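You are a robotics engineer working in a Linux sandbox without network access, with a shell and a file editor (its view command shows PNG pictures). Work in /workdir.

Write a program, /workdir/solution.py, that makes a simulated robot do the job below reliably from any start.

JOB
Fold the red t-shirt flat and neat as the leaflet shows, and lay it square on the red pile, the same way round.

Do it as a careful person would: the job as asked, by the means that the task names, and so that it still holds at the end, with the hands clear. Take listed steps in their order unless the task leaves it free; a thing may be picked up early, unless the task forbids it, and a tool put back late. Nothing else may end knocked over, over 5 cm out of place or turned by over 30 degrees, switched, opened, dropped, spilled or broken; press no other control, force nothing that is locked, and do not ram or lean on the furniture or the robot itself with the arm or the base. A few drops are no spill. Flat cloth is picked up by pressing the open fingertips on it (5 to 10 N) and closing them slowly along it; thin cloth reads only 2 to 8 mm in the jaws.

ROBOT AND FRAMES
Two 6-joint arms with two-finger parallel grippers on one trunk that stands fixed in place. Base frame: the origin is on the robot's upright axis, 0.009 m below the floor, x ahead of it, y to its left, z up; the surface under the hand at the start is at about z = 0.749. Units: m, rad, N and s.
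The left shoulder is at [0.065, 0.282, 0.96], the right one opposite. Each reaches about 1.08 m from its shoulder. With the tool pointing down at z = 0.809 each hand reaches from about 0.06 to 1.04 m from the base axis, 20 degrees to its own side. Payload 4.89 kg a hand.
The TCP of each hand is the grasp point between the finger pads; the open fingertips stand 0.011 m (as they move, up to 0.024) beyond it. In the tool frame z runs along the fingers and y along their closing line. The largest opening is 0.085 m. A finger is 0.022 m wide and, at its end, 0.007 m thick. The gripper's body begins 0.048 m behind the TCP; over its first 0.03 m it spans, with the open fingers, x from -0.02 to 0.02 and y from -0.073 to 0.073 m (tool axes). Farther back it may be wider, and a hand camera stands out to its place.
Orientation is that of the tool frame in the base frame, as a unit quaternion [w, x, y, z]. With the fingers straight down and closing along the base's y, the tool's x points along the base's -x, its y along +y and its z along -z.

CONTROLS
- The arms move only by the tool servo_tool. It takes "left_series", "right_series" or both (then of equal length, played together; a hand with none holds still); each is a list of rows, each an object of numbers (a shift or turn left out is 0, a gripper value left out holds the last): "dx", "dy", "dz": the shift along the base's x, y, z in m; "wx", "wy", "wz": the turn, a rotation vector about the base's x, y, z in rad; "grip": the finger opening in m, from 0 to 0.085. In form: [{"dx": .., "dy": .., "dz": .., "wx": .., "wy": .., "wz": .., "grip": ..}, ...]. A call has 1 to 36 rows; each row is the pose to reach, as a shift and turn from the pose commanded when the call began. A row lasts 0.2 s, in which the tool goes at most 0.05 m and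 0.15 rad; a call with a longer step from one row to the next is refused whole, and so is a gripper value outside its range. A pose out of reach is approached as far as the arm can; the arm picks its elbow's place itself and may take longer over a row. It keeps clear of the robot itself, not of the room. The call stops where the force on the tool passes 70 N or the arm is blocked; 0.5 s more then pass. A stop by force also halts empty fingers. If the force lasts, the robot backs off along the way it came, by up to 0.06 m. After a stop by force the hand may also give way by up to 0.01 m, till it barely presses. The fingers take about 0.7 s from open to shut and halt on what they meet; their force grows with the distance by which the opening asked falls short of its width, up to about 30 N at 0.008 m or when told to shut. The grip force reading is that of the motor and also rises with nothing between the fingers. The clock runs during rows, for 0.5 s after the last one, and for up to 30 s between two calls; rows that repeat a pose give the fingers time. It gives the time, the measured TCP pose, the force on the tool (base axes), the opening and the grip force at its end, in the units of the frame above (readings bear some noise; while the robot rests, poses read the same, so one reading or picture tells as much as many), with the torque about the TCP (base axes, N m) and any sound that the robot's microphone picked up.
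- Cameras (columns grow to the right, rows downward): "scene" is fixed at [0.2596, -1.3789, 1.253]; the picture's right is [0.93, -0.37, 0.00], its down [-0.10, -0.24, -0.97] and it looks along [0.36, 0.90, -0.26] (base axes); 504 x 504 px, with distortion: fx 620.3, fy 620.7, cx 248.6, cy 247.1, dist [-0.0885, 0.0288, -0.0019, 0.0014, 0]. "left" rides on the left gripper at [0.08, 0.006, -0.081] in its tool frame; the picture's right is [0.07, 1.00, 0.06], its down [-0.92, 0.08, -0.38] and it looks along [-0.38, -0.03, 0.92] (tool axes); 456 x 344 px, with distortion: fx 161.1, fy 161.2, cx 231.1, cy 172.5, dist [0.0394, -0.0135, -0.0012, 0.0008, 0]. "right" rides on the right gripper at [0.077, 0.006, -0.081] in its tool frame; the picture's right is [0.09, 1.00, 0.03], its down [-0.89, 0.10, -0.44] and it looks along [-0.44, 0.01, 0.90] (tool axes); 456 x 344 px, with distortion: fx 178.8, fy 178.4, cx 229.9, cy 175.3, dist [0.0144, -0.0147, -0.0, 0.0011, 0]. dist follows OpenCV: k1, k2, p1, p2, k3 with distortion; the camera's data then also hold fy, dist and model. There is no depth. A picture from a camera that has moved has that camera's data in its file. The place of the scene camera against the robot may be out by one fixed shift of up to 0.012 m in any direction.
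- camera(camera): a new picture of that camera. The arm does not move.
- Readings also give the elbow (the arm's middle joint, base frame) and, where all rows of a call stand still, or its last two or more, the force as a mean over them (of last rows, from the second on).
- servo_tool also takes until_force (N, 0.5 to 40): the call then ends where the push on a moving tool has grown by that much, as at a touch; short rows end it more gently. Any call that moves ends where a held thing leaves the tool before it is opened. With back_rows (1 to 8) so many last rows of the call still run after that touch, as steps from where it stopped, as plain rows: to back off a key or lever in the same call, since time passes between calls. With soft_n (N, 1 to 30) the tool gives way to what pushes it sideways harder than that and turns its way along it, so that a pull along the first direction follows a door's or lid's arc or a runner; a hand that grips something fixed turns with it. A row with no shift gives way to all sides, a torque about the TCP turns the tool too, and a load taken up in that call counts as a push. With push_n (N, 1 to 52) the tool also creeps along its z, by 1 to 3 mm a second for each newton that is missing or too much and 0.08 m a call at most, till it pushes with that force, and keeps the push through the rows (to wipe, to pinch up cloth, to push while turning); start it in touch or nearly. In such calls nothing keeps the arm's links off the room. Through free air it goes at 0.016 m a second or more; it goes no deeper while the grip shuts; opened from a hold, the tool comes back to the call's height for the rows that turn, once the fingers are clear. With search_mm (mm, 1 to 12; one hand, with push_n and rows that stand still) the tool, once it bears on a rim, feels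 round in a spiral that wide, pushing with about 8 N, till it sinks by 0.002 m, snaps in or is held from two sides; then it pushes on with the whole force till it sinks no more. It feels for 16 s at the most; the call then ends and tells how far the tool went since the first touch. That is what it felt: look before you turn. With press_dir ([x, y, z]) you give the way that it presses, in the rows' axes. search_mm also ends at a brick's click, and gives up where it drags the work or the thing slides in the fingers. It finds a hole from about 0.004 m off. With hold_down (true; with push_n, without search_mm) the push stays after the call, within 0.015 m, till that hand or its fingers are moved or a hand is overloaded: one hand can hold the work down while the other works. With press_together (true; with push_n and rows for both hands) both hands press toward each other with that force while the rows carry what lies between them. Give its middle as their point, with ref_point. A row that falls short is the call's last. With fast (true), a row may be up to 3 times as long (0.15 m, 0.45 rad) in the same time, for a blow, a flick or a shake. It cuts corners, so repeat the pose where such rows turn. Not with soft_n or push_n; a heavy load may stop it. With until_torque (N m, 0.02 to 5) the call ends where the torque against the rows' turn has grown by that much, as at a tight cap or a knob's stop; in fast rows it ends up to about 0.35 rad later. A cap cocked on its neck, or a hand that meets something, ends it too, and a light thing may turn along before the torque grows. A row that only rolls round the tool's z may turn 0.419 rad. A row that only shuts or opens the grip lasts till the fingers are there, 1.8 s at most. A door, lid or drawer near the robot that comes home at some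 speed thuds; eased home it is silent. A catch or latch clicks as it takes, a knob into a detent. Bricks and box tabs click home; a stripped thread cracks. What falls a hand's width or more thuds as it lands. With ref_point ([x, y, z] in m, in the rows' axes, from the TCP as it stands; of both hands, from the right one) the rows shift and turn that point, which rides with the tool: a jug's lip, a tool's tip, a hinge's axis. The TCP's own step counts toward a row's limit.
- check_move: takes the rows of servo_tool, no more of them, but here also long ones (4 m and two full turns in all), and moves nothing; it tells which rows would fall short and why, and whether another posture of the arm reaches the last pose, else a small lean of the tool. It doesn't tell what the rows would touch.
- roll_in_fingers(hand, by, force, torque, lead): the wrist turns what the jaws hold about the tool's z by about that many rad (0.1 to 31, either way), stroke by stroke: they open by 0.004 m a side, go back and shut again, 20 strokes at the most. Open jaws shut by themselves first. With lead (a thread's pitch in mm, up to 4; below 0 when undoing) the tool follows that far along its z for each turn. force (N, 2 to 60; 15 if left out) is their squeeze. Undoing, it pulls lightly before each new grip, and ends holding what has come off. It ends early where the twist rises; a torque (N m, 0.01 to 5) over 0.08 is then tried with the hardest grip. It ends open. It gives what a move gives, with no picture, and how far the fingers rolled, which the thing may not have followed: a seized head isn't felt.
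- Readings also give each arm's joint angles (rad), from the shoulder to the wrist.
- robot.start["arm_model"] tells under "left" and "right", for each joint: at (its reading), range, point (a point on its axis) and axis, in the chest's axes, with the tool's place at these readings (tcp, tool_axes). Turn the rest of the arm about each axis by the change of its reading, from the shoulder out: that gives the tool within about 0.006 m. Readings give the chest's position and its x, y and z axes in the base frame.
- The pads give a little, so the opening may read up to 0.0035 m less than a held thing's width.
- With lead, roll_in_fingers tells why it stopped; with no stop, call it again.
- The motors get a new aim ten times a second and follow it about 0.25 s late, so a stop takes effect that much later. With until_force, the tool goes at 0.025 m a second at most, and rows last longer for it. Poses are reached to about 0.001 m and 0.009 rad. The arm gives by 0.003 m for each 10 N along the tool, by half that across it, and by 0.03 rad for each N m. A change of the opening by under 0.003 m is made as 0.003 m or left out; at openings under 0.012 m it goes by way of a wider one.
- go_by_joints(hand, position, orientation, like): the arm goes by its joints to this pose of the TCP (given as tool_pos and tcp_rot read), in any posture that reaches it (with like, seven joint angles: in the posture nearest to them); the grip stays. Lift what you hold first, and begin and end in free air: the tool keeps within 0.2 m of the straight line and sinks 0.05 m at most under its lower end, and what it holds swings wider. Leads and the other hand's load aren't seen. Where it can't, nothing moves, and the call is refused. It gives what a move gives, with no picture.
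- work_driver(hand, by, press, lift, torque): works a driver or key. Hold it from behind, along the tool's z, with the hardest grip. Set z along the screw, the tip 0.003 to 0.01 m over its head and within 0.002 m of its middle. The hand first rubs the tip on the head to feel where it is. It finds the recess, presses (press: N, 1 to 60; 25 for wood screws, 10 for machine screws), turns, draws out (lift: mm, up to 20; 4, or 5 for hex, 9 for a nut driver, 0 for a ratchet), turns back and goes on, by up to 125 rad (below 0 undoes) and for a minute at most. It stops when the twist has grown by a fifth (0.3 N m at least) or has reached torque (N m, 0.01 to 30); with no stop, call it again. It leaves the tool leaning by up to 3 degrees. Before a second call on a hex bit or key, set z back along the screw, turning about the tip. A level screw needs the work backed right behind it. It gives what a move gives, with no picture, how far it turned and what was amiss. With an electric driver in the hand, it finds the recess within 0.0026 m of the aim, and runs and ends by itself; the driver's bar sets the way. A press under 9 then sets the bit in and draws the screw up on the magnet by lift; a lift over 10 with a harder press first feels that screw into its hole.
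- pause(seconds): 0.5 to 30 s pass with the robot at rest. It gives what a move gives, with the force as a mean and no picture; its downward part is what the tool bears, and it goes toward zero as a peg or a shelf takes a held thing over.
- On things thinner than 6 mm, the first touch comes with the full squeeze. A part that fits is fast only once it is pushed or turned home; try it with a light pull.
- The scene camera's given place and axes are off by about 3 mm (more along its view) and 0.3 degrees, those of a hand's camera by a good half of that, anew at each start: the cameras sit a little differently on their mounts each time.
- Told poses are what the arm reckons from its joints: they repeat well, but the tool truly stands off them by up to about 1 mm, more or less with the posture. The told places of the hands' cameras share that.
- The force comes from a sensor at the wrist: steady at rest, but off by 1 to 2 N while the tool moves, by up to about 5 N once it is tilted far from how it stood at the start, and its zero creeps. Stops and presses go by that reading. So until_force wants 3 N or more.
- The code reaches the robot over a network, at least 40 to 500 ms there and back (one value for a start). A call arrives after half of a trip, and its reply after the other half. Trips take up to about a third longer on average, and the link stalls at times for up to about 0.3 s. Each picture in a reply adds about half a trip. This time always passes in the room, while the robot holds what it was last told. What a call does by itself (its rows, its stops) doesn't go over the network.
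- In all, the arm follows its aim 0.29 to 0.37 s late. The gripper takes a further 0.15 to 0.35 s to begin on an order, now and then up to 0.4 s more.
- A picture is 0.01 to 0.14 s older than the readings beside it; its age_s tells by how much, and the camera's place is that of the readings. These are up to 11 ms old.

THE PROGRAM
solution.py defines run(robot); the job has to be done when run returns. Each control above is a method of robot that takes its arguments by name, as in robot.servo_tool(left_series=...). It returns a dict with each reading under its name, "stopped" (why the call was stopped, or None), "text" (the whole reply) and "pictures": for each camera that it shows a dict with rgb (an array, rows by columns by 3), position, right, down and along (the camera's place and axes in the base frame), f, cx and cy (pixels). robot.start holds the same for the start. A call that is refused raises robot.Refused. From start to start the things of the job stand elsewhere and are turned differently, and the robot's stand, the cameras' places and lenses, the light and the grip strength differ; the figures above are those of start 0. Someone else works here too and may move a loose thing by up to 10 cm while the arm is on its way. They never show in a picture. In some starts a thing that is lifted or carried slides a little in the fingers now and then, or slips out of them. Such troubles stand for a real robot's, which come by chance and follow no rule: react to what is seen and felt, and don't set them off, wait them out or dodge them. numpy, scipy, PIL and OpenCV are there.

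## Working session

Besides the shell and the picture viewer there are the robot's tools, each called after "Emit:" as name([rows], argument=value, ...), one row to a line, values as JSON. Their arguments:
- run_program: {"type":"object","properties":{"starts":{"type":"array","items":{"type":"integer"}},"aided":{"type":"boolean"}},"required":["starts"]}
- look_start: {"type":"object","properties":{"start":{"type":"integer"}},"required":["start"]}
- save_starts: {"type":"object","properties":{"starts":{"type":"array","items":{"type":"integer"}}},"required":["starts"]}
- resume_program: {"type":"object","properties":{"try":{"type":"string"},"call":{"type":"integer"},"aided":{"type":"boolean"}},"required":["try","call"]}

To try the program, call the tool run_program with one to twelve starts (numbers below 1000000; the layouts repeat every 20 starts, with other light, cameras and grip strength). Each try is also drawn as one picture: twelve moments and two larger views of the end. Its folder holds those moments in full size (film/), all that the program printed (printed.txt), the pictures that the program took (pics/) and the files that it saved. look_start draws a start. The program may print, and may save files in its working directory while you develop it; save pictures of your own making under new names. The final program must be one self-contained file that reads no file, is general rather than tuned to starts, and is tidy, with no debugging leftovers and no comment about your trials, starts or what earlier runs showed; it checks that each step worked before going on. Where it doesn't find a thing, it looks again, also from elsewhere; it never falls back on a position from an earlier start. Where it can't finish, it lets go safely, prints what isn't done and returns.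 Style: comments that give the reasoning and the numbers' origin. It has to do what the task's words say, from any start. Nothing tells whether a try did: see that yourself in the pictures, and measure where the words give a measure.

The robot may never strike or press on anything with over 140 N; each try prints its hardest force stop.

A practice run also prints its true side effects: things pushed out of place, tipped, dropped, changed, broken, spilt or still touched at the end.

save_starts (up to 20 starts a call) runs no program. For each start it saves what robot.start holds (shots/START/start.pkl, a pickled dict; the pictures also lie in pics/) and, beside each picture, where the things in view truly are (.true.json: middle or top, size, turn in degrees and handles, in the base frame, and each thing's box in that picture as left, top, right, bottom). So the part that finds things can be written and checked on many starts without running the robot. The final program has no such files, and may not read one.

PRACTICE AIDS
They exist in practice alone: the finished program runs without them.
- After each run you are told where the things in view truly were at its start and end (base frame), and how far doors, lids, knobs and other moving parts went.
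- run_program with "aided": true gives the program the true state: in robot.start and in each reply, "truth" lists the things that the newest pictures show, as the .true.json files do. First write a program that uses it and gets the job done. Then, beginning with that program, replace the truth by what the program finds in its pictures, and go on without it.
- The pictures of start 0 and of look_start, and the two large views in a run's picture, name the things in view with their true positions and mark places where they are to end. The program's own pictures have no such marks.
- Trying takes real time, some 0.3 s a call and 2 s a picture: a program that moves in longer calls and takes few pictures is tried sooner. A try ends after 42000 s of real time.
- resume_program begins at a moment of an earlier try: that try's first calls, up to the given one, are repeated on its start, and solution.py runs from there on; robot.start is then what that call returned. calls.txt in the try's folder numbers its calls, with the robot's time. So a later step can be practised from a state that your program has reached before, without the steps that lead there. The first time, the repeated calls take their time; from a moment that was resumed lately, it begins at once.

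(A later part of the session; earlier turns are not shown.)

```bash
cd /workdir && sed -n 420,720p src/g_job.py
```

```text
    def fold(self, sight, plan, layers):
        self.fingers.pinch(sight, plan, layers)
        try:
            self.hands.follow(stages_of(plan, 1), 0.035)
            self.fingers.check_hold(plan)
        except Setback:
            # Taking back what is still held leaves the shirt as it lay.
            self.hands.follow({hand: track[1::-1] for hand, track in plan.items()}, 0.035)
            raise
        self.fingers.let_go(plan)

    def fold_side(self, sight, done):
        room, frame = self.room, self.shirt.frame
        sides = [side for side in (1, -1) if side not in done]
        # A corner that hangs over the table's rim cannot be pinched.
        plans = [self.planner.plan(side_tracks(frame, room.z, side, sight, 7, bool(done)), **side_skews(side))
                 for side in sides if room.table.outside(frame.world(HALF_OUTLINE[:3] * [1, side])).max() < 0]
        cost, plan = min(plans, key=lambda plan: plan[0], default=(IMPOSSIBLE, None))
        if cost < IMPOSSIBLE:
            self.fold(sight, plan, 2)
        elif not any(self.slide_for(sight, (done, False), functools.partial(side_tracks, side=side), **side_skews(side))
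                     for side in sides):
            raise GiveUp('a side of the shirt cannot be brought within reach')

    def fold_hem(self, sight):
        cost, plan = self.planner.plan(hem_tracks(self.shirt.frame, self.room.z, sight, 7))
        if cost < IMPOSSIBLE:
            self.fold(sight, plan, 4)
        elif not self.slide_for(sight, SIDES_IN, hem_tracks):
            raise GiveUp('the hem cannot be brought within reach')


# ---------------------------------------------------------------- laying it on the pile

TOE_IN = np.radians(15)
PILE_SIZE = (0.244, 0.215)     # round its widest parts
NEAT = 0.015                   # the task's limit for what sticks out
IN_PLACE = 0.044               # the task allows 5 cm; the cameras may err by the rest
PUSH_OPENING = 0.075           # wide, so that the pile turns square to the two fingertips


class Stacker(Slider):
    """Turns the folded shirt over onto the pile. A pile that only one hand reaches is drawn
    nearer for that, and afterwards pushed back."""

    def __init__(self, fingers, shirt):
        super().__init__(fingers, shirt)
        self.home = None           # where the pile belongs, once it has been drawn nearer
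        self.astray = np.inf       # how far from there it was last seen

    def transfer_tracks(self, frame, z, sight=None):
        lifts = lift_tracks(frame, z, sight)
        span = np.linalg.norm((lifts[0][-1] - lifts[1][-1])[:2])
        return joined(lifts, pile_tracks(self.room.pile, z + self.room.pile_height, span))

    def transfer_plan(self, sight):
        """Fingers that swing apart while they hold the crease work the inner flaps out of the
        fold. So they turn toward each other after the pinch, and keep that lean if they can."""
        tracks = self.transfer_tracks(self.shirt.frame, self.room.z, sight)
        plain = self.planner.demand(tracks)
        inward = tracks[::-1, :, :2] - tracks[:, :, :2]
        inward /= np.linalg.norm(inward, axis=-1, keepdims=True)
        gained = TOE_IN * (np.arange(tracks.shape[1]) > 0)
        needed = dot(np.array(list(plain.values()))[..., 4:], inward) - gained
        # Stages 6 and 7 lie over the pile's far edge, where an arm may have to lean in order to reach.
        at_pinch = np.maximum(needed[:, 0], needed[:, 6:8].max(1) - np.radians(5))
        tracks[..., 4:] += (at_pinch[:, None] + gained)[..., None] * inward
        cost, plan = self.planner.plan(tracks)
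        return plan if cost < IMPOSSIBLE else plain

    def put_on_pile(self, sight):
        """True once the shirt is on the pile; False if it had to be slid first."""
        hands, room = self.hands, self.room
        self.scout.measure_pile(sight)
        drawing, stand = self.pile_stand()
        with room.imagine(pile=stand):
            cost = self.planner.plan(self.transfer_tracks(self.shirt.frame, room.z, sight))[0]
        cost += IMPOSSIBLE * (stand.outside(sight.rim).min() < 0.005)
        worth = cost - SLIDE_COST
        if worth > SLIDE_COST / 2 and self.slide_for(sight, HALVED, self.transfer_tracks, pile=stand, worth=worth):
            return False
        if cost > IMPOSSIBLE:
            raise GiveUp('the folded shirt cannot be brought within reach')
        if drawing:
            self.home = self.home or room.pile
            self.fingers.slide(None, drawing, room.pile_height, 10)
            room.pile = stand
            self.scout.measure_pile(sight)
        plan = self.transfer_plan(sight)
        self.fingers.pinch(sight, plan, 4, CREASE_OPENING)      # eight loose layers press down to four
        hands.settle()
        if min(map(hands.width, plan)) < WHOLE_CREASE:
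            raise Setback('a hand has missed some layers of the crease')
        self.shirt.laid_by = None
        hands.follow(stages_of(plan, 1, 3))
        self.fingers.check_hold(plan)
        hands.follow(stages_of(plan, 3), [ROW_SHIFT] * 4 + [0.035] * 3 + [0.02])
        self.fingers.let_go(plan)
        return True

    def pile_stand(self):
        """The plan that draws the pile to where both hands reach over it, or None if it can stay; and that place."""
        room, planner, pile = self.room, self.planner, self.room.pile
        top = room.z + room.pile_height
        staying = planner.plan(pile_tracks(pile, top), pressed=())[0]
        if staying < SLIDE_COST:
            return None, pile
        rim = resample(pile.corners())[::10]
        goals = [Frame(pile.centre + shift, pile.angle, pile.size)
                 for shift in lattice(*[np.arange(-0.44, 0.45, 0.02)] * 2).reshape(-1, 2)
                 if room.table.outside(rim + shift).max() < -0.02
                 and all(room.leaflet.outside(rim + share * shift).min() > 0.03 * share for share in (1, 0.7, 0.4))]
        costs = planner.step_costs(goals, lambda goal, z: pile_tracks(goal, top), pressed=())
        effort = np.array([2 + 20 * np.linalg.norm(goal.centre - pile.centre) for goal in goals])
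        options = [(planner.plan(pile_tracks(goals[k], top), pressed=())[0] + effort[k], goals[k])
                   for k in np.argsort(costs + effort)[:60]]
        options = [(0, cost + 300 * self.left_over(goal), goal) for cost, goal in options if cost < IMPOSSIBLE]
        cost, plan, goal = planner.best(options, lambda goal: [slide_track(on_the_way(pile, goal, (0, 0.5, 1)), top)],
                                        pressed=range(3), turns=(0, 0.7, -0.7))
        if min(cost, staying) >= IMPOSSIBLE:
            raise GiveUp('the pile is out of reach for two hands')
        return (plan, goal) if cost < staying else (None, pile)

    def next_push(self, pile, home):
        """The plan that pushes the pile toward its home, square to one side, and where it then stands; or None."""
        room = self.room
        missing = -home.local(pile.centre)
        for axis in np.argsort(-np.abs(missing)):
            way, by = np.sign(missing[axis]) * home.axes[axis], min(abs(missing[axis]), 0.15)
            if by < 0.016:
                break
            goal = Frame(pile.centre + by * way, home.angle, pile.size)
            # The fingers slant, which keeps the gripper off the shirt on top. Their tips meet the
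            # second shirt from below, well above the table, so they may set out from beyond its rim.
            # The flanks lie 1 cm within the footprint, which goes round the shoulders.
            side = pile.centre - (home.size / 2 - (0, 0.01))[axis] * way
            track = [pose_at(side + along * way, room.z + height, left_of(way), LET_GO_LEAN * way)
                     for along, height in ((-0.045, HOVER), (-0.045, 0.016), (by, 0.016))]
            wider = Frame(room.table.centre, room.table.angle, room.table.size + 0.2)
            with room.imagine(pile=goal, berth=0, table=wider):
                cost, plan = self.planner.plan([track], pressed=(1, 2))
            if cost < IMPOSSIBLE:
                return plan, goal
        return None

    def left_over(self, stand):
        """How far from its home the pile would end, if it were pushed back from a stand."""
        home = self.home or self.room.pile
        with self.room.imagine(pile_height=self.room.pile_height + FOLDED_HEIGHT):
            while push := self.next_push(stand, home):
                stand = push[1]
        return np.linalg.norm(stand.centre - home.centre)

    def push_home(self):
        """Give the pile the next push that it needs. True if it needs none, or is in place and gains no more."""
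        hands, room = self.hands, self.room
        self.scout.measure_pile()
        before, self.astray = self.astray, np.linalg.norm(room.pile.centre - self.home.centre)
        enough = IN_PLACE / 2 if self.astray < before - 0.005 else IN_PLACE
        push = self.astray > enough and self.next_push(room.pile, self.home)
        if not push:
            if self.astray > IN_PLACE:
                raise GiveUp('no hand reaches the side that has to be pushed')
            return True
        plan, goal = push
        hands.go({hand: track[0] for hand, track in plan.items()}, PUSH_OPENING, plan)
        hands.follow(stages_of(plan, 1), [0.03, 0.012])
        room.pile = goal
        self.fingers.let_go(plan, WIDE_OPEN)
        return False

    def lies_neatly(self):
        """Whether the shirt on the pile shows its print in the middle and upright, and nothing juts out."""
        bare = self.room.pile
        try:
            pile, pizza = self.scout.sight_pile()
            jut = Frame((0, 0), 0, PILE_SIZE).outside(self.scout.silhouette()).max()
        except Setback:
            return False
        shift = np.abs(bare.local(pizza.mean(0)) - bare.local(self.scout.pile_print.mean(0))).max()
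        print(f'On the pile: the print is {shift * 1000:.0f} mm off, the cloth juts out by {jut * 1000:.0f} mm.')
        return shift < 0.025 and jut < NEAT and abs(wrap(pile.angle - bare.angle)) < np.radians(10)

    def take_off_pile(self):
        """Lift the shirt off the pile again by its middle. Gives the hand that holds it."""
        room = self.room
        track = [pose_at(room.pile.centre, room.z + room.pile_height + up, room.pile.axes[1]) for up in (0, 0.3)]
        plan = self.planner.demand([track], turns=(0, 0.8, -0.8))
        self.fingers.pinch(None, plan, room.pile_height / LAYER, CREASE_OPENING)
        self.hands.follow(stages_of(plan, 1))
        return next(iter(plan))


# ---------------------------------------------------------------- the whole job

MOST_STEPS = 60                # six steps do it if nothing goes wrong
MOST_SETBACKS = 10             # in a row


class Job:
    def __init__(self, robot):
        self.room, self.shirt = Room(), Shirt()
        self.hands = Hands(robot, self.room)
        self.scout = Scout(self.hands, Planner(self.hands.arms, self.room))
        self.fingers = Fingers(self.hands, self.scout)
        self.spreader, self.folder, self.stacker = (
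            skill(self.fingers, self.shirt) for skill in (Spreader, Folder, Stacker))

    def step(self):
        """Look at the shirt and do what it needs next. True once it lies neatly on the pile."""
        shirt = self.shirt
        if self.scout.pile_print is None:
            self.scout.survey()
        sight = self.scout.sight_shirt()
        if not sight:
            if self.scout.feel_pile() < self.room.pile_height + LAYER:
                raise GiveUp('the shirt is neither on the table nor on the pile')
            return self.accept_or_take_back()
        state = self.folder.recognise(sight)
        if shirt.setbacks > 4:
            self.spreader.shake_out(sight)
        elif not state or state != HALVED and sight.shows_front(shirt.frame.axes[0]):
            # What two lays by the hem have not straightened is twisted, and a third would not help.
            hem = sight.hem() if shirt.hem_lays < 2 + bool(state) else None
            if hem is None:
                self.spreader.shake_out(sight)
            else:
                self.spreader.lay_by_hem(sight, hem)
        elif state == HALVED:
            return self.stacker.put_on_pile(sight) and self.accept_or_take_back()
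        elif state == SIDES_IN:
            self.folder.fold_hem(sight)
        else:
            self.folder.fold_side(sight, state[0])
        return False

    def accept_or_take_back(self):
        """True if the shirt lies neatly on the pile; if not, it goes back onto the table."""
        height = self.room.pile_height + FOLDED_HEIGHT
        with self.room.imagine(pile_height=height):
            holder = None if self.stacker.lies_neatly() else self.stacker.take_off_pile()
        if holder:
            self.spreader.trail(holder)
        else:
            self.room.pile_height = height
        return not holder

    def put_down(self):
        """Lay whatever is still held on the free part of the table and let go of it."""
        hands, room = self.hands, self.room
        high = [hand for hand in self.fingers.holding()
                if hands.pose[hand][2] > room.z + 0.06 or room.free(hands.pose[hand]) < 0]
        keeper = max(high, key=hands.width, default=None)
        engaged = [hand for hand in HANDS if hand != keeper
                   and (hand in self.fingers.holding() or hands.pose[hand][2] < room.z + 0.03)]
        if engaged:
            with contextlib.suppress(Setback):      # once open, they get away with the next move
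                self.fingers.let_go(engaged)
        if keeper:
            self.spreader.trail(keeper)
        return True

    def rest(self):
        self.hands.go({hand: self.hands.home(hand) for hand in HANDS}, WIDE_OPEN)
        return True

    def persist(self, what, step):
        """Repeat a step till it reports its end, freeing the hands after each setback. False if it never does."""
        shirt, why = self.shirt, 'it took too many steps'
        shirt.setbacks = 0
        for _ in range(MOST_STEPS):
            try:
                if shirt.setbacks:
                    self.put_down()
                if step():
                    return True
                shirt.setbacks = 0
            except (Setback, GiveUp) as trouble:
                shirt.setbacks += 1
                if isinstance(trouble, GiveUp) or shirt.setbacks > MOST_SETBACKS:
                    why = trouble
                    break
                print('Trying again:', trouble)
        print(f'Not done: {what} ({why}).')
        return False


def run(robot):
    job = Job(robot)
    if job.persist('folding the shirt and laying it on the pile', job.step):
        print('The shirt lies folded on the pile.')
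    else:
        job.persist('laying down what was held', job.put_down)
    if job.stacker.home:
        job.persist('putting the pile back', job.stacker.push_home)
    job.persist('taking the hands away', job.rest)
```

```bash
cd /workdir && cat src/a_head.py src/d_shirt.py src/f_moves.py
```

```text
"""Fold the red t-shirt as the leaflet shows and lay it on the pile."""
import contextlib
import functools
import itertools

import cv2
import numpy as np
from scipy import ndimage, optimize
from scipy.interpolate import interp1d
from scipy.spatial import cKDTree
from scipy.spatial.transform import Rotation

HANDS = ('left', 'right')
SIDE = {'left': 1, 'right': -1}

# Sizes of the things, in m, as the cameras measure them.
TABLE_SIZE = (0.70, 1.20)
LEAFLET_SIZE = (0.193, 0.42)
LEAFLET_HEIGHT = 0.265
LEAFLET_LEAN = 0.135           # how far its top edge stands behind its foot
ROUGH_TABLE_Z = 0.745          # the task's figure; good to 15 mm, so it is then felt


class Setback(Exception):
    """A step did not work, but looking again and going on may mend it."""


class GiveUp(Exception):
    """The job cannot be finished."""


# ---------------------------------------------------------------- plane geometry

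def unit(v):
    return np.asarray(v, float) / np.linalg.norm(v)


def dot(a, b):
    return np.einsum('...i,...i', a, b)


def heading(angle):
    return np.array([np.cos(angle), np.sin(angle)])


def angle_of(v):
    return np.arctan2(v[1], v[0])


def wrap(angle):
    return (angle + np.pi) % (2 * np.pi) - np.pi


def left_of(v):
    return np.array([-v[1], v[0]])


class Frame:
    """A place and a heading on the table; with a size, the rectangle around it."""

    def __init__(self, centre, angle, size=(0, 0)):
        self.centre = np.array(centre, float)
        self.angle = float(angle)
        self.size = np.array(size, float)
        self.axes = np.array([heading(angle), left_of(heading(angle))])

    def coordinates(self, points):
        points = np.asarray(points)
        x, y = points[..., 0] - self.centre[0], points[..., 1] - self.centre[1]
        return [x * axis[0] + y * axis[1] for axis in self.axes]

    def local(self, points):
        return np.stack(self.coordinates(points), -1)

    def world(self, points):
        return np.asarray(points) @ self.axes + self.centre

    def outside(self, points):
        """Distance of points from the rectangle, below zero within it."""
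        x, y = (np.abs(part) - size / 2 for part, size in zip(self.coordinates(points), self.size))
        return np.where((x > 0) & (y > 0), np.sqrt(x * x + y * y), np.maximum(x, y))

    def corners(self):
        return self.world(self.size / 2 * [[1, 1], [-1, 1], [-1, -1], [1, -1]])



# ---------------------------------------------------------------- the shirt in the pictures
#
# The shirt's frame has its origin in the middle of the body and its first axis toward the
# collar. The outline was measured on the shirt lying flat.

LENGTH, HALF_WIDTH = 0.486, 0.171
TOP = LENGTH / 2
HALF_OUTLINE = np.array([(-TOP, HALF_WIDTH),                 # corner of the hem
                         (TOP - 0.197, HALF_WIDTH),          # armpit
                         (TOP - 0.197, 0.218),               # lower corner of the cuff
                         (TOP - 0.117, 0.264),               # upper corner of the cuff
                         (TOP - 0.050, 0.150),               # shoulder
                         (TOP, 0.050),                       # side of the collar
                         (TOP - 0.008, 0.025)])              # back of the neck
OUTLINE = resample(np.vstack([HALF_OUTLINE, HALF_OUTLINE[::-1] * [1, -1]]))
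SHIRT_AREA = cv2.contourArea(OUTLINE.astype(np.float32))
FOLDED_SIZE = (0.228, 0.2)     # half the length less what the crease takes up; the leaflet's width
FOLDED_HEIGHT = 0.025
TAPER = 0.025


def crease(along):
    """How far a side crease lies from the middle. The creases close in toward the hem, because the
    narrow flaps there unroll by some 2 cm when the folded shirt is turned over."""
    return 0.098 + TAPER * along


def folded_outline(sides, halved=False):
    """The outline with these sides (1: left, -1: right) folded in, and the hem up if halved."""
    along, across = OUTLINE.T
    for side in sides:
        across = side * np.minimum(side * across, crease(along.clip(0) if halved else along))
    # The hem fills in a part of the shoulders' slope.
    return resample(np.c_[(along + 0.018).clip(0.007, TOP) if halved else along, across])


def sleeveless(points):
    """An outline cut off at the shoulders: a sleeve that lies turned in is folded away just as well."""
    widest = np.where(points[:, 0] > 0, HALF_OUTLINE[4, 1], np.inf)
    return np.c_[points[:, 0], points[:, 1].clip(-widest, widest)]


SPECK = 150                    # cells; the pizza covers some 1400 and the lettering 1100


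class Sight:
    """The shirt as seen from above."""

    def __init__(self, grid, mask, printed):
        self.grid, self.mask = grid, mask
        self.rim = grid.outline(mask)
        self.centre = grid.xy[mask].mean(0)
        self.area = mask.sum() * grid.cell ** 2
        self.depths = grid.cell * np.where(mask, ndimage.distance_transform_edt(mask) - 0.5,
                                           0.5 - ndimage.distance_transform_edt(~mask))
        pizza, bright = printed & (self.depths > -0.015)
        self.pizza, self.letters = grid.xy[pizza], grid.xy[bright & ~ndimage.binary_dilation(pizza, iterations=5)]

    def depth(self, points):
        """How far points lie inside the rim."""
        pixels = (np.atleast_2d(points) - self.grid.origin) / self.grid.cell
        return ndimage.map_coordinates(self.depths, pixels.T[::-1], order=1, mode='nearest')

    def edge(self, point, outward):
        """Where the line through a point leaves the cloth, as near that point as it does."""
        steps = np.arange(-0.08, 0.08, 0.001)
        inside = self.depth(point + steps[:, None] * outward) > 0
        leaves = steps[:-1][inside[:-1] & ~inside[1:]]
        if not len(leaves):
            raise Setback('an edge of the shirt is not where it should be')
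        return point + leaves[np.abs(leaves).argmin()] * outward

    def corners(self, arm=0.026, widest=np.radians(130)):
        """Where the rim juts out: its index there, the angle, and the direction into the cloth."""
        steps = round(arm / RIM_STEP)
        ahead, behind = (np.roll(self.rim, k, 0) - self.rim for k in (-steps, steps))
        angles = (angle_of(behind.T) - angle_of(ahead.T)) % (2 * np.pi)
        sharpest = angles == ndimage.minimum_filter1d(angles, 2 * steps + 1, mode='wrap')
        return [(k, angles[k], heading(angle_of(ahead[k]) + angles[k] / 2))
                for k in np.flatnonzero(sharpest & (angles < widest))]

    def hem(self):
        """The two corners of the hem, or None: a straight edge as long as the shirt is wide,
        from which both sides leave at right angles."""
        best = (1, None)
        for (first, *_), (second, *_) in itertools.permutations(self.corners(0.04), 2):
            rim = np.roll(self.rim, -first, 0)
            last = (second - first) % len(rim)
            edge = Frame(rim[0], angle_of(rim[last] - rim[0]))
            along, inward = edge.coordinates(rim)
            # Seen from the true hem, the shirt ends 0.15 m beyond the pizza at most.
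            beyond = inward.max() - np.median(edge.coordinates(self.pizza)[1]) if len(self.pizza) > SPECK else 0
            if last + 90 < len(rim) and beyond < 0.185:
                width = along[last]
                sides = np.r_[along[-45:], along[last:last + 45] - width]
                flaw = max(abs(width - 2 * HALF_WIDTH + 0.015) / 0.05, np.abs(inward[:last]).max() / 0.04,
                           np.abs(sides).max() / 0.04, 0.06 / max(min(inward[-45], inward[last + 45]), 1e-3))
                if flaw < best[0]:
                    best = (flaw, rim[[0, last]])
        return best[1]

    def shows_front(self, up):
        """Whether the front lies on top at the hem, from which `up` points away.

        A collar end that has flopped over onto the back may show the lettering too, but with
        the pizza nearer the hem.
        """
        return len(self.letters) > SPECK and (self.pizza @ up < np.median(self.letters @ up)).sum() < 4 * SPECK

    def fit(self, outline, guess, table):
        """The shirt's frame if it has this outline, and the worst misfit either way.

        What hangs over the table's rim is left out.
        """
        def on_table(points):
            return points[table.outside(frame.world(points)) < -0.012]

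        body, frame = sleeveless(outline), guess
        shift = self.rim[table.outside(self.rim) < -0.012].mean(0) - guess.world(on_table(outline).mean(0))
        frame = Frame(guess.centre + shift, guess.angle)
        for scale in (0.02, 0.004):
            firm = on_table(outline[(body == outline).all(1)][::3])
            place = optimize.least_squares(lambda place: self.depth(Frame(place[:2], place[2]).world(firm)),
                                           np.r_[frame.centre, frame.angle],
                                           loss='cauchy', f_scale=scale, x_scale=(1, 1, 5)).x
            frame = Frame(place[:2], place[2])
        seen = sleeveless(frame.local(self.rim))
        return frame, max(cKDTree(one).query(on_table(other))[0].max() for one, other in ((body, seen), (seen, body)))


def find_pile(picture, z, near):
    """The pile's footprint, its first axis toward the collar, and the cells of its print; or None.

    The pizza slice points away from the collar, so its cells are skewed that way.
    """
    grid = Grid(near, 0.34, 0.002)
    colours, shown = grid.draw(picture, z)
    if shown.mean() < 0.2:
        return None
    colours = balanced(colours, shown)
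    red = ndimage.binary_opening(cloth(colours) & shown, iterations=2)
    found = blobs(ndimage.binary_opening(ndimage.binary_fill_holes(red), iterations=6), 0.035 / grid.cell ** 2)
    for blob in sorted(found, key=lambda blob: np.linalg.norm(grid.xy[blob].mean(0) - near))[:1]:
        slices = blobs(ndimage.binary_fill_holes(yellow(colours, red & blob)), 0.002 / grid.cell ** 2)
        centre, size, degrees = cv2.minAreaRect(grid.xy[blob].astype(np.float32))
        if slices and max(size) < 0.31 and shown[ndimage.binary_dilation(blob, iterations=3)].all():
            cells = grid.xy[max(slices, key=np.sum)]
            quarter = min(range(4), key=lambda k: np.mean(
                ((cells - cells.mean(0)) @ heading(np.radians(degrees + 90 * k))) ** 3))
            return Frame(centre, wrap(np.radians(degrees + 90 * quarter)), np.roll(size, quarter)), cells
    return None


# ---------------------------------------------------------------- the tracks of each step
#
# Each step is laid out in the shirt's frame, so that it can be tried on paper for any place
# on the table. A track begins where the finger on the cloth stands during the pinch.

BITE = 0.025                   # from the cloth's edge to that finger
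LAYER = 0.0028                 # fingertips on the flat shirt's two layers stand 5.6 mm high
SLOPE_SHARE = 0.55
HANG = LENGTH + 0.035          # held this high by any edge, the shirt clears the table
WIDEST_HOLD = 0.56             # from a cuff to the far corner of the hem, less the bites
LET_GO_LEAN = np.radians(35)   # fingers that point back along the cloth leave its edge flat
CREASE_OPENING = 0.056         # the eight layers of the last crease bulge further out
CREASE_HELD = 0.022            # how far that crease comes to lie behind the fingertips
CREASE_SPAN = FOLDED_SIZE[1] - 2 * BITE
FROM_HEM = np.array([(1, 0), (1, 0)])       # the ways in which two pinches sweep the cloth
FROM_SIDES = np.array([(0, -1), (0, 1)])
UNMOVED = Frame((0, 0), 0)


def corner_bite(angle):
    """The bite along a corner's middle line: a sharp corner needs more for the finger to stand on
    cloth, while at a blunt one more would catch what lies behind it."""
    return BITE * min(0.85 / np.sin(angle / 2), 1.2)


def pinch_pose(spot, z, inward, layers=2, opening=PINCH_OPENING):
    """Open fingers with one tip on a spot of the cloth. They lean so that the other tip,
    beyond the cloth's edge, is just clear of the table."""
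    slope = (SLOPE_SHARE * layers * LAYER) / opening
    return pose_at(spot - inward * opening / 2, z + 0.005, inward, slope * inward)


def carried(before, after, stages):
    """Stages between two pairs of poses, in which the pair turns about its middle as one body."""
    pairs = np.array([before, after])
    middles = pairs[..., :2].mean(1, keepdims=True)
    pairs[..., :2] -= middles
    turn = wrap(angle_of(pairs[1, 0]) - angle_of(pairs[0, 0]))
    pairs[1, :, 3] = pairs[0, :, 3] + turn + wrap(pairs[1, :, 3] - pairs[0, :, 3] - turn)
    poses = np.zeros((2, stages, 6))
    for k, share in enumerate(np.linspace(0, 1, stages + 2)[1:-1]):
        for pair, middle, weight, angle in zip(pairs, middles, (1 - share, share), turn * np.array([share, share - 1])):
            axes = Frame((0, 0), angle).axes
            poses[:, k] += weight * np.c_[middle + pair[:, :2] @ axes, pair[:, 2],
                                          pair[:, 3] + angle, pair[:, 4:] @ axes]
    return poses


def joined(first, second, stages=3):
    """Two pairs of tracks, with the carry from the one to the other."""
    first, second = np.array(first), np.array(second)
    return np.concatenate([first, carried(first[:, -1], second[:, 0], stages), second], 1)


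def take_tracks(frame, z, spots, inward):
    """Pinch the cloth's edge at these spots and raise it a little."""
    return [[pinch_pose(spot, z, into), pose_at(spot, z + 0.04, into)]
            for spot, into in zip(frame.world(spots), inward @ frame.axes)]


def lay_tracks(frame, z, span=2 * (HALF_WIDTH - BITE) + 0.005, closing=FROM_HEM):
    """Lay the hanging shirt down a 45 degree slope, so that it trails behind the hands."""
    end = BITE - TOP
    stages = ((end + HANG, HANG, 0), (end + HANG / 2, HANG / 2, 0), (end + 0.05, 0.045, 0.7), (end, 0.016, 0.7))
    return [[pose_at(frame.world((along, side * span / 2)), z + height, across @ frame.axes,
                     share * LET_GO_LEAN * frame.axes[0]) for along, height, share in stages]
            for side, across in zip((1, -1), closing)]


def shake_tracks(z, frame, take, span, widest):
    """Lift the shirt, draw the hands apart (stage 5) and lay it down. How far they get is not
    known beforehand, so the tracks hold the lay at the widest and at the narrowest."""
    narrow = joined(take, lay_tracks(frame, z, span, FROM_SIDES), 2)
    return np.concatenate([narrow[:, :5], lay_tracks(frame, z, widest, FROM_SIDES), narrow[:, -1:]], 1)


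def fold_tracks(spots, landings, z, layers, stages):
    """Carry cloth over a crease. The arc is a quarter flatter than a circle, or it would lift the crease."""
    return [[pinch_pose(spot, z, unit(landing - spot), layers)]
            + [pose_at(spot + (landing - spot) * (1 - np.cos(np.pi * share)) / 2,
                       z + 0.005 + share * (2 * layers * LAYER + 0.003)
                       + 0.375 * np.linalg.norm(landing - spot) * np.sin(np.pi * share),
                       landing - spot, share * LET_GO_LEAN * unit(spot - landing))
               for share in np.linspace(0, 1, stages)[1:]] for spot, landing in zip(spots, landings)]


def skewed(tracks, angle, mirrored=True):
    """Tracks with the pinch turned about the finger on the cloth. A fold mirrors the cloth, so
    that the hand ends turned as far the other way."""
    tracks = np.array(tracks)
    first, turn = tracks[..., 0, :], Frame((0, 0), angle)
    to_finger = PINCH_OPENING / 2 * np.moveaxis(heading(first[..., 3] + np.pi / 2), 0, -1)
    first[..., :2] += to_finger - turn.world(to_finger)
    first[..., 4:] = turn.world(first[..., 4:])
    tracks[..., 3] += angle * np.cos(np.linspace(0, np.pi * mirrored, tracks.shape[-2]))
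    return tracks


# How pinches may be turned, so that an arm can lean out to reach: a corner of the hem all the
# way round from one of its edges to the other.
HEM_SKEWS = dict(turns=np.outer((-1, 1), (0, 0.7, 1.15, 1.6)), turning=functools.partial(skewed, mirrored=False))


def side_skews(side):
    """The same for a side fold. Turned far toward the collar, the pinch at the hem would take a pleat
    in place of a free edge, and the flap would then not turn over."""
    return dict(turns=[side * np.array([0, -0.2, -0.4, 0.4, 0.8]), (0, -0.4, -0.8, 0.4, 0.8)],
                turning=skewed, reluctance=15)


def within_edges(sight, spot, *outward):
    """The spot, moved till it is one bite from the true edges in these directions."""
    for direction in outward if sight else ():
        spot = sight.edge(spot, direction) - BITE * direction
    return spot


def side_tracks(frame, z, side, sight=None, stages=3, second=False):
    """One hand takes the hem's corner, the other the cuff near its upper corner.

    The second crease is measured from where the first truly lies, so that they run parallel.
    """
    up, out = frame.axes * [[1], [side]]
    hem, cuff = frame.world(HALF_OUTLINE[[0, 3]] * [1, side])
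    if sight:
        cuff = sight.rim[np.argmax(sight.rim @ (out + 0.25 * up))]
    spots = np.array([within_edges(sight, hem + BITE * (up - out), out, -up),
                      within_edges(sight, cuff - 0.012 * up, out) - (0 if sight else BITE) * out])
    along = frame.local(spots)[:, 0]
    opposite = frame.world(np.c_[along, -side * crease(along)])
    if second:
        opposite = np.array([sight.edge(point, -out) for point in opposite])
    across = unit(out - TAPER * up)
    beyond = (spots - opposite) @ across - 2 * crease(along)
    return fold_tracks(spots, spots - 2 * np.outer(beyond, across), z, 2, stages)


def hem_tracks(frame, z, sight=None, stages=3):
    """Both hands take the hem by the creases and lay it just beyond the collar's top. It draws
    level when the shirt is turned over, because it then goes round the outside of the bend."""
    spots = np.array([within_edges(sight, frame.world((BITE - TOP, side * (crease(-TOP) - BITE))),
                                   side * frame.axes[1], -frame.axes[0]) for side in (1, -1)])
    landings = frame.world(np.c_[np.full(2, TOP + 0.007 - BITE), frame.local(spots)[:, 1]])
    return fold_tracks(spots, landings, z, 4, stages)


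def lift_tracks(frame, z, sight=None):
    """Peel the folded shirt off the table by its last crease, where the fingers clamp the flaps too."""
    up, left = frame.axes
    spots = [within_edges(sight, frame.world((BITE + 0.007, side * CREASE_SPAN / 2)), -up, side * left) + 0.003 * up
             for side in (1, -1)]
    return [[pinch_pose(spot, z, up, 8, CREASE_OPENING)]
            + [pose_at(spot + along * up, z + height, up) for along, height in ((0.04, 0.13), (0.16, 0.3))]
            for spot in spots]


def pile_tracks(pile, z, span=CREASE_SPAN):
    """Draw the hanging shirt from the pile's far edge to its near one, which turns it over."""
    hang = TOP - CREASE_HELD
    stages = ((hang - 0.11, hang + 0.03, 0), (hang + 0.01, hang + 0.018, 0), (hang / 2 + 0.005, hang / 2 + 0.014, 0.3),
              (0.025, 0.04, 0.85), (0, 0.02, 1))
    return [[pose_at(pile.world((CREASE_HELD - FOLDED_SIZE[0] / 2 + along, side * span / 2)), z + height,
                     -pile.axes[0], share * 0.5 * LET_GO_LEAN * pile.axes[0]) for along, height, share in stages]
            for side in (-1, 1)]


def on_the_way(frame, goal, shares, pivot=(0, 0)):
    """Frames between two, the pivot going straight and the rest turning about it."""
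    turn, start, end = wrap(goal.angle - frame.angle), frame.world(pivot), goal.world(pivot)
    frames = [Frame(start + share * (end - start), frame.angle + share * turn) for share in shares]
    return [Frame(at.world(np.negative(pivot)), at.angle) for at in frames]


def slide_track(frames, z, spot=(0, 0), closing=np.pi / 2):
    """Fingertips that press on a spot of a thing, and shift and turn with it through these frames."""
    return [pose_at(at.world(spot), z + 0.005, heading(at.angle + closing)) for at in frames]
```

```bash
cd /workdir && sed -n 1,300p src/c_arms.py
```

```text
# ---------------------------------------------------------------- the arms' shape and reach
#
# A pose is six numbers: the place of the shut fingertips, the yaw of the line along which
# the fingers close (0: along y), and the level direction in which the fingers lean, as long
# as their angle from the vertical. Blending such numbers never winds the wrist the long way.

# Lengths between the joint axes, from robot.start['arm_model'].
UPPER_ARM, FOREARM, WRIST_INSET, WRIST_LINK, WRIST_TO_TCP = 0.425, 0.392, 0.134, 0.100, 0.242
TCP_TO_TIP = 0.024
REACH = UPPER_ARM + FOREARM - 0.008     # short of the straight elbow, where the arm crawls
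FULL_LENGTH = np.hypot(REACH + np.hypot(WRIST_TO_TCP + TCP_TO_TIP, WRIST_LINK), WRIST_INSET)
ROLL_RANGE = 2.9                        # the last joint ends at 3.05 rad
BALLS = np.array([0.06, 0.06, 0.06, 0.07, 0.07, 0.05, 0.05, 0.05,    # upper arm, elbow, forearm
                  0.06, 0.06, 0.06, 0.05, 0.045,                     # wrist and gripper body
                  0.03, 0.026, 0.026, 0.02])                         # camera, knuckles, fingers
# The robot keeps an arm 3 cm off the other's upper arm and 2 cm off its forearm, and a gripper
# 5.5 cm off the upper arm.
GUARD = np.zeros((len(BALLS), len(BALLS)))
GUARD[:4, :11], GUARD[5:8, :11], GUARD[:4, 11:] = 0.03, 0.02, 0.055
NEAREST = BALLS + BALLS[:, None] + np.maximum(GUARD, GUARD.T)
UP = np.array([0, 0, 1.0])


def rotation_of(poses):
    """The tool's axes as columns: turned by the yaw while pointing down, then leaned."""
    yaw, lean = poses[..., 3], poses[..., 4:]
    angle = np.hypot(lean[..., :1], lean[..., 1:])
    fingers = np.concatenate([lean * np.sinc(angle / np.pi), -np.cos(angle)], -1)
    closing = np.stack([-np.sin(yaw), np.cos(yaw), 0 * yaw], -1)
    closing -= dot(closing, fingers)[..., None] * (fingers - UP) / (1 + np.cos(angle))
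    return np.stack([np.cross(closing, fingers), closing, fingers], -1)


def pose_from(tcp, rotation):
    fingers = rotation[:, 2]
    slope = np.hypot(*fingers[:2])
    pose = np.r_[tcp + TCP_TO_TIP * fingers, 0, fingers[:2] * np.arctan2(slope, -fingers[2]) / max(slope, 1e-9)]
    rest = rotation_of(pose).T @ rotation
    pose[3] = -angle_of(rest[:, 0])
    return pose


def pose_at(xy, z, closing, lean=(0, 0)):
    """The pose with the fingertips at a place, closing along a level direction."""
    return np.r_[xy, z, angle_of(closing) - np.pi / 2, lean]


def raised(pose, by):
    return pose + np.r_[0, 0, by, 0, 0, 0]


def turned(poses, by):
    return poses + np.r_[0, 0, 0, by, 0, 0]


def withdrawn(poses):
    """Where hands go after letting go: back along their fingers, then up."""
    back = np.array(poses)
    back[..., :3] -= 0.045 * rotation_of(back)[..., 2]
    return np.stack([back, raised(back, 0.08)], -2)


def tip_rise(opening):
    """How far open fingertips stand back from shut ones: 13 mm wide open, on 57 mm links."""
    return 0.057 - np.sqrt(0.057 ** 2 - (opening / 2 - 0.0063) ** 2)


class Arm:
    """Where an arm's links are in a pose, elbow up."""

    def __init__(self, hand, start):
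        self.side = SIDE[hand]
        self.base = np.add(start['arm_model'][hand]['point'][0], start['chest position'])

    def shape(self, poses):
        """Middles of balls that cover the arm, its overreach, and its joints' spare travel."""
        rotation = rotation_of(poses)
        tool_x, tool_y, tool_z = np.moveaxis(rotation, -1, 0)
        tip = poses[..., :3]
        wrist = tip - (WRIST_TO_TCP + TCP_TO_TIP) * tool_z
        out = wrist - self.base
        radius = np.maximum(np.hypot(out[..., 0], out[..., 1]), 0.14)
        bearing = np.arctan2(out[..., 1], out[..., 0]) + self.side * np.arcsin(WRIST_INSET / radius)
        ahead = np.stack([np.cos(bearing), np.sin(bearing), 0 * bearing], -1)
        across = np.cross(UP, ahead)
        link = np.cross(tool_z, across)
        off_singular = np.sqrt(dot(link, link))
        link /= np.maximum(off_singular, 1e-6)[..., None]
        knee = wrist - WRIST_LINK * link
        run, rise = dot(knee - self.base, ahead), knee[..., 2] - self.base[2]
        span = np.hypot(run, rise)
        lift = np.arctan2(rise, run) + np.arccos(np.clip(
            (UPPER_ARM ** 2 + span ** 2 - FOREARM ** 2) / (2 * UPPER_ARM * span), -1, 1))
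        upper = UPPER_ARM * (np.cos(lift)[..., None] * ahead + np.sin(lift)[..., None] * UP)
        inset = -self.side * WRIST_INSET * across
        elbow, end = self.base + upper, knee - inset
        balls = [self.base + inset + f * upper for f in (0.05, 0.38, 0.7, 1)]
        balls += [elbow + f * (end - elbow) for f in (0, 0.25, 0.5, 0.75, 1)]
        balls += [knee, wrist, tip - 0.19 * tool_z, tip - 0.12 * tool_z, tip - 0.11 * tool_z + 0.085 * tool_x,
                  tip - 0.075 * tool_z + 0.04 * tool_y, tip - 0.075 * tool_z - 0.04 * tool_y, tip - 0.02 * tool_z]
        roll = np.arctan2(-dot(link, tool_y), -dot(link, tool_x))
        wound = poses[..., 3] - bearing
        roll = wound + wrap(roll - wound)
        balls = np.stack(balls, -2)
        off_trunk = np.sqrt(balls[..., 0] ** 2 + balls[..., 1] ** 2) - BALLS - np.where(balls[..., 2] < 1.1, 0.1, 0.04)
        spare = np.minimum.reduce([span - 0.25, radius - 0.25, 0.3 * (off_singular - 0.45),
                                   0.3 * (ROLL_RANGE - np.abs(roll)), off_trunk.min(-1)])
        return balls, span - REACH, spare

    def drawn_in(self, poses, margin=0):
        """The poses, each brought toward the shoulder by as much as it is out of reach."""
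        poses = np.array(poses, float)
        for _ in range(4):
            out = poses[..., :2] - self.base[:2]
            over = np.maximum(self.shape(poses)[1] + margin, 0)
            poses[..., :2] -= out * (over / np.linalg.norm(out, axis=-1))[..., None]
        return poses


def gap_between(balls, other):
    apart = np.sqrt(np.abs((balls ** 2).sum(-1)[..., :, None] + (other ** 2).sum(-1)[..., None, :]
                           - 2 * balls @ np.swapaxes(other, -1, -2)))
    return (apart - NEAREST).min((-1, -2))


# The share of the shirt that may hang over the table's rim. Cloth slides on the table with a
# third of its load, and the rim adds to that, so it would slip off with a share of 0.36.
OVERHANG = 0.27


class Room:
    """What has been found out about the table and the things on it."""

    def __init__(self):
        self.z = ROUGH_TABLE_Z
        self.table = self.leaflet = self.pile = None
        self.pile_height = 0.065
        self.berth = 0.018         # beside the pile: its shirts lie that far askew, and shift at a touch

    @contextlib.contextmanager
    def imagine(self, **things):
        """Plan as if these things stood otherwise."""
        known = dict(vars(self))
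        vars(self).update(things)
        try:
            yield
        finally:

    def gap(self, balls):
        """The least clearance of an arm from the things; fingers may come down on table and pile."""
        height = balls[..., 2] - self.z
        gap = (height - BALLS)[..., :-1].min(-1) + 0.015
        if self.pile:
            off_pile = self.pile.outside(balls)
            berth = self.berth * (off_pile[..., -1:] > 0)
            apart = np.maximum(off_pile, height - self.pile_height + 0.015 - berth) - berth
            gap = np.minimum(gap, (apart - BALLS)[..., :-1].min(-1))
            # Tall furniture stands a good 0.1 m beyond the table's end that is farther from the pile;
            # beside the robot its handles nearly halve that distance.
            ahead, aside = self.table.coordinates(balls)
            beyond = -np.sign(self.table.local(self.pile.centre)[1]) * aside - TABLE_SIZE[1] / 2
            gap = np.minimum(gap, (np.where(ahead < -0.55, 0.06, 0.1) - beyond - BALLS).min(-1))
        if self.leaflet:
            behind_foot = self.leaflet.coordinates(balls)[0] + LEAFLET_SIZE[0] / 2
            off_face = (height * LEAFLET_LEAN - behind_foot * LEAFLET_HEIGHT) / np.hypot(LEAFLET_LEAN, LEAFLET_HEIGHT)
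            apart = np.maximum.reduce([self.leaflet.outside(balls), height - LEAFLET_HEIGHT, off_face])
            gap = np.minimum(gap, (apart - BALLS).min(-1) - 0.015)
        return gap

    def clear(self, points):
        """How far points on the table are from the pile and the leaflet."""
        return np.minimum(self.pile.outside(points), self.leaflet.outside(points) - 0.01)

    def free(self, points):
        """How far they are from those and from the table's rim."""
        return np.minimum(-self.table.outside(points), self.clear(points))

    def hanging(self, rims):
        """The share of an outline's depth that lies beyond the table's rim."""
        beyond = self.table.outside(rims)
        return beyond.max(-1) / np.ptp(beyond, axis=-1)

    def spots(self, margin):
        """Places on the table, 3 cm apart, with that much free room around them."""
        spots = self.table.world(lattice(*(np.arange(-size / 2, size / 2, 0.03) for size in TABLE_SIZE)))
        return spots[self.free(spots) > margin]

    def headings(self, degrees):
        return self.table.angle + np.radians(np.arange(0, 360, degrees))

    def places(self, outline, angles, spots=None):
        """Frames in which cloth of this outline stays on the table and off the other things, and
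        the cost of a narrow fit in each. Its middle is tried on the given spots, or everywhere."""
        middle, rim = outline.mean(0), outline[::12]
        spots = self.spots(0.08) if spots is None else spots
        spots = spots[np.linalg.norm(spots, axis=1) < 1.05]
        frames = []
        for angle in angles:
            turn = Frame((0, 0), angle)
            rims = spots[:, None] + turn.world(rim - middle)
            roomy = (self.clear(rims).min(-1) > 0.015) & (self.hanging(rims) < OVERHANG)
            frames += [Frame(spot - turn.world(middle), angle) for spot in spots[roomy]]
        free = np.array([self.free(frame.world(rim)).min() for frame in frames])
        return np.array(frames), np.interp(free, (-0.13, -0.08, 0.015, 0.05), (25, 10, 0.7, 0))


# ---------------------------------------------------------------- choosing hands and leans

IMPOSSIBLE = 100.0
LEVEL_LEANS = np.radians(sorted(range(-64, 65, 8), key=abs))
FREE_LEANS = np.array([[0, 0]] + [np.radians(tilt) * heading(a) for tilt in (12, 25, 40, 58)
                                  for a in np.radians(np.arange(0, 360, 36))])
LONGEST_LEAN = np.arctan2(WRIST_TO_TCP + TCP_TO_TIP, WRIST_LINK)    # puts the hand in line with the arm
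STRETCHES = np.array([0.25, 0.45, 0.6, 0.75, 0.88, 1])              # shares of the way to that lean


def tightness(gap):
    """The cost of a clearance: nothing from 4 cm on, and prohibitive below zero."""
    return np.where(gap < 0, IMPOSSIBLE * (1 - gap), (np.maximum(0.04 - gap, 0) / 0.04) ** 2)


class Planner:
    """Fits wished-for tracks of poses to the arms.

    Fingers that press on the table must both touch it, so in a track's `pressed` stages a
    hand may lean only about its closing line; in the others any way. A hand may also be
    turned by half a turn, and by `turns` where the closing line is not critical: one list of
    angles for all tracks or one for each, which `turning` applies.
    """

    def __init__(self, arms, room):
        self.arms, self.room = arms, room

    def choices(self, hand, tracks, pressed):
        """For tracks (..., stage, 6): poses (..., stage, lean, 6), their balls and their costs."""
        arm = self.arms[hand]
        tracks = np.array(tracks, float)
        yaw = np.unwrap(tracks[..., 3], axis=-1)
        out = tracks[..., :2] - arm.base[:2]
        wound = yaw - np.arctan2(out[..., 1], out[..., 0]) - 0.2 * arm.side
        middle = (wound.max(-1, keepdims=True) + wound.min(-1, keepdims=True)) / 2
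        tracks[..., 3] = yaw + wrap(middle) - middle
        longest = LONGEST_LEAN * out / np.linalg.norm(out, axis=-1, keepdims=True) - tracks[..., 4:]
        leans = np.concatenate([np.broadcast_to(FREE_LEANS, tracks.shape[:-1] + FREE_LEANS.shape),
                                STRETCHES[:, None] * longest[..., None, :]], -2)
        level = np.resize(LEVEL_LEANS, leans.shape[-2])[:, None]
        weight = np.ones((tracks.shape[-2], 1))
        for stage in pressed:
            leans[..., stage, :, :] = level * np.moveaxis(heading(tracks[..., stage, 3]), 0, -1)[..., None, :]
            weight[stage] = 8
        # Beyond the table's rim there is nothing to press on, and cloth that is let go there falls.
        on_table = np.where(tracks[..., 2] < self.room.z + 0.035, -4 * self.room.table.outside(tracks), 1)[..., None]
        poses = np.repeat(tracks[..., None, :], leans.shape[-2], -2)
        poses[..., 4:] += leans
        balls, over, spare = arm.shape(poses)
        gap = np.minimum.reduce([self.room.gap(balls), spare, -4 * over]).clip(max=on_table)
        return poses, balls, tightness(gap) + weight * (leans ** 2).sum(-1)

    def at_arms_length(self, tracks):
        """Which of many sets of tracks (set, track, stage, 6) stay within the arms' full length."""
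        near = {hand: np.linalg.norm(tracks[..., :3] - arm.base, axis=-1).max(-1) < FULL_LENGTH
                for hand, arm in self.arms.items()}
        return np.any([np.all([near[hand][:, k] for k, hand in enumerate(order)], 0)
                       for order in itertools.permutations(HANDS, tracks.shape[1])], 0)

    def ways(self, hand, tracks, turns=(0,), pressed=(0,), turning=turned, reluctance=3, held=False):
        """For each way to turn a hand: its least cost, that of the turn itself, and its choices."""
        for turn, half in itertools.product(turns, (0,) if held else (0, np.pi)):
            poses, balls, costs = self.choices(hand, turned(turning(tracks, turn), half), pressed)
            turn_cost = reluctance * turn ** 2
            yield turn_cost + costs.min(-1).sum(-1), turn_cost, poses, balls, costs

    def alone(self, hand, tracks, **options):
        """The cost of many tracks (..., stage, 6) for an arm, if the other were not there."""
        return np.min([way[0] for way in self.ways(hand, tracks, **options)], 0)

    def rough_cost(self, tracks, turns=(0,), **options):
        """The cost of many sets of tracks (set, track, stage, 6), the arms taken one by one."""
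        costs = [{hand: self.alone(hand, track, turns=angles, **options) for hand in HANDS}
                 for track, angles in zip(tracks.swapaxes(0, 1), itertools.cycle(np.atleast_2d(turns)))]
        return np.min([sum(cost[hand] for cost, hand in zip(costs, order))
                       for order in itertools.permutations(HANDS, len(costs))], 0)

    def step_costs(self, frames, tracks_in, **options):
        """The rough cost of a step in each frame. Most are ruled out by the arms' length alone."""
        tracks = np.array([tracks_in(frame, self.room.z) for frame in frames])
        costs = np.full(len(frames), 10 * IMPOSSIBLE)
        near = np.flatnonzero(self.at_arms_length(tracks)) if len(frames) else []
        for first in range(0, len(near), 60):
            costs[near[first:first + 60]] = self.rough_cost(tracks[near[first:first + 60]], **options)
        return costs

    def plan(self, tracks, turns=(0,), orders=None, **options):
        """The cheapest way to follow one or two tracks: its cost, and poses for each hand.

        `orders` lists which hands may take the tracks. With `held`, the yaws stay as given.
        """
        best = (np.inf, None)
```

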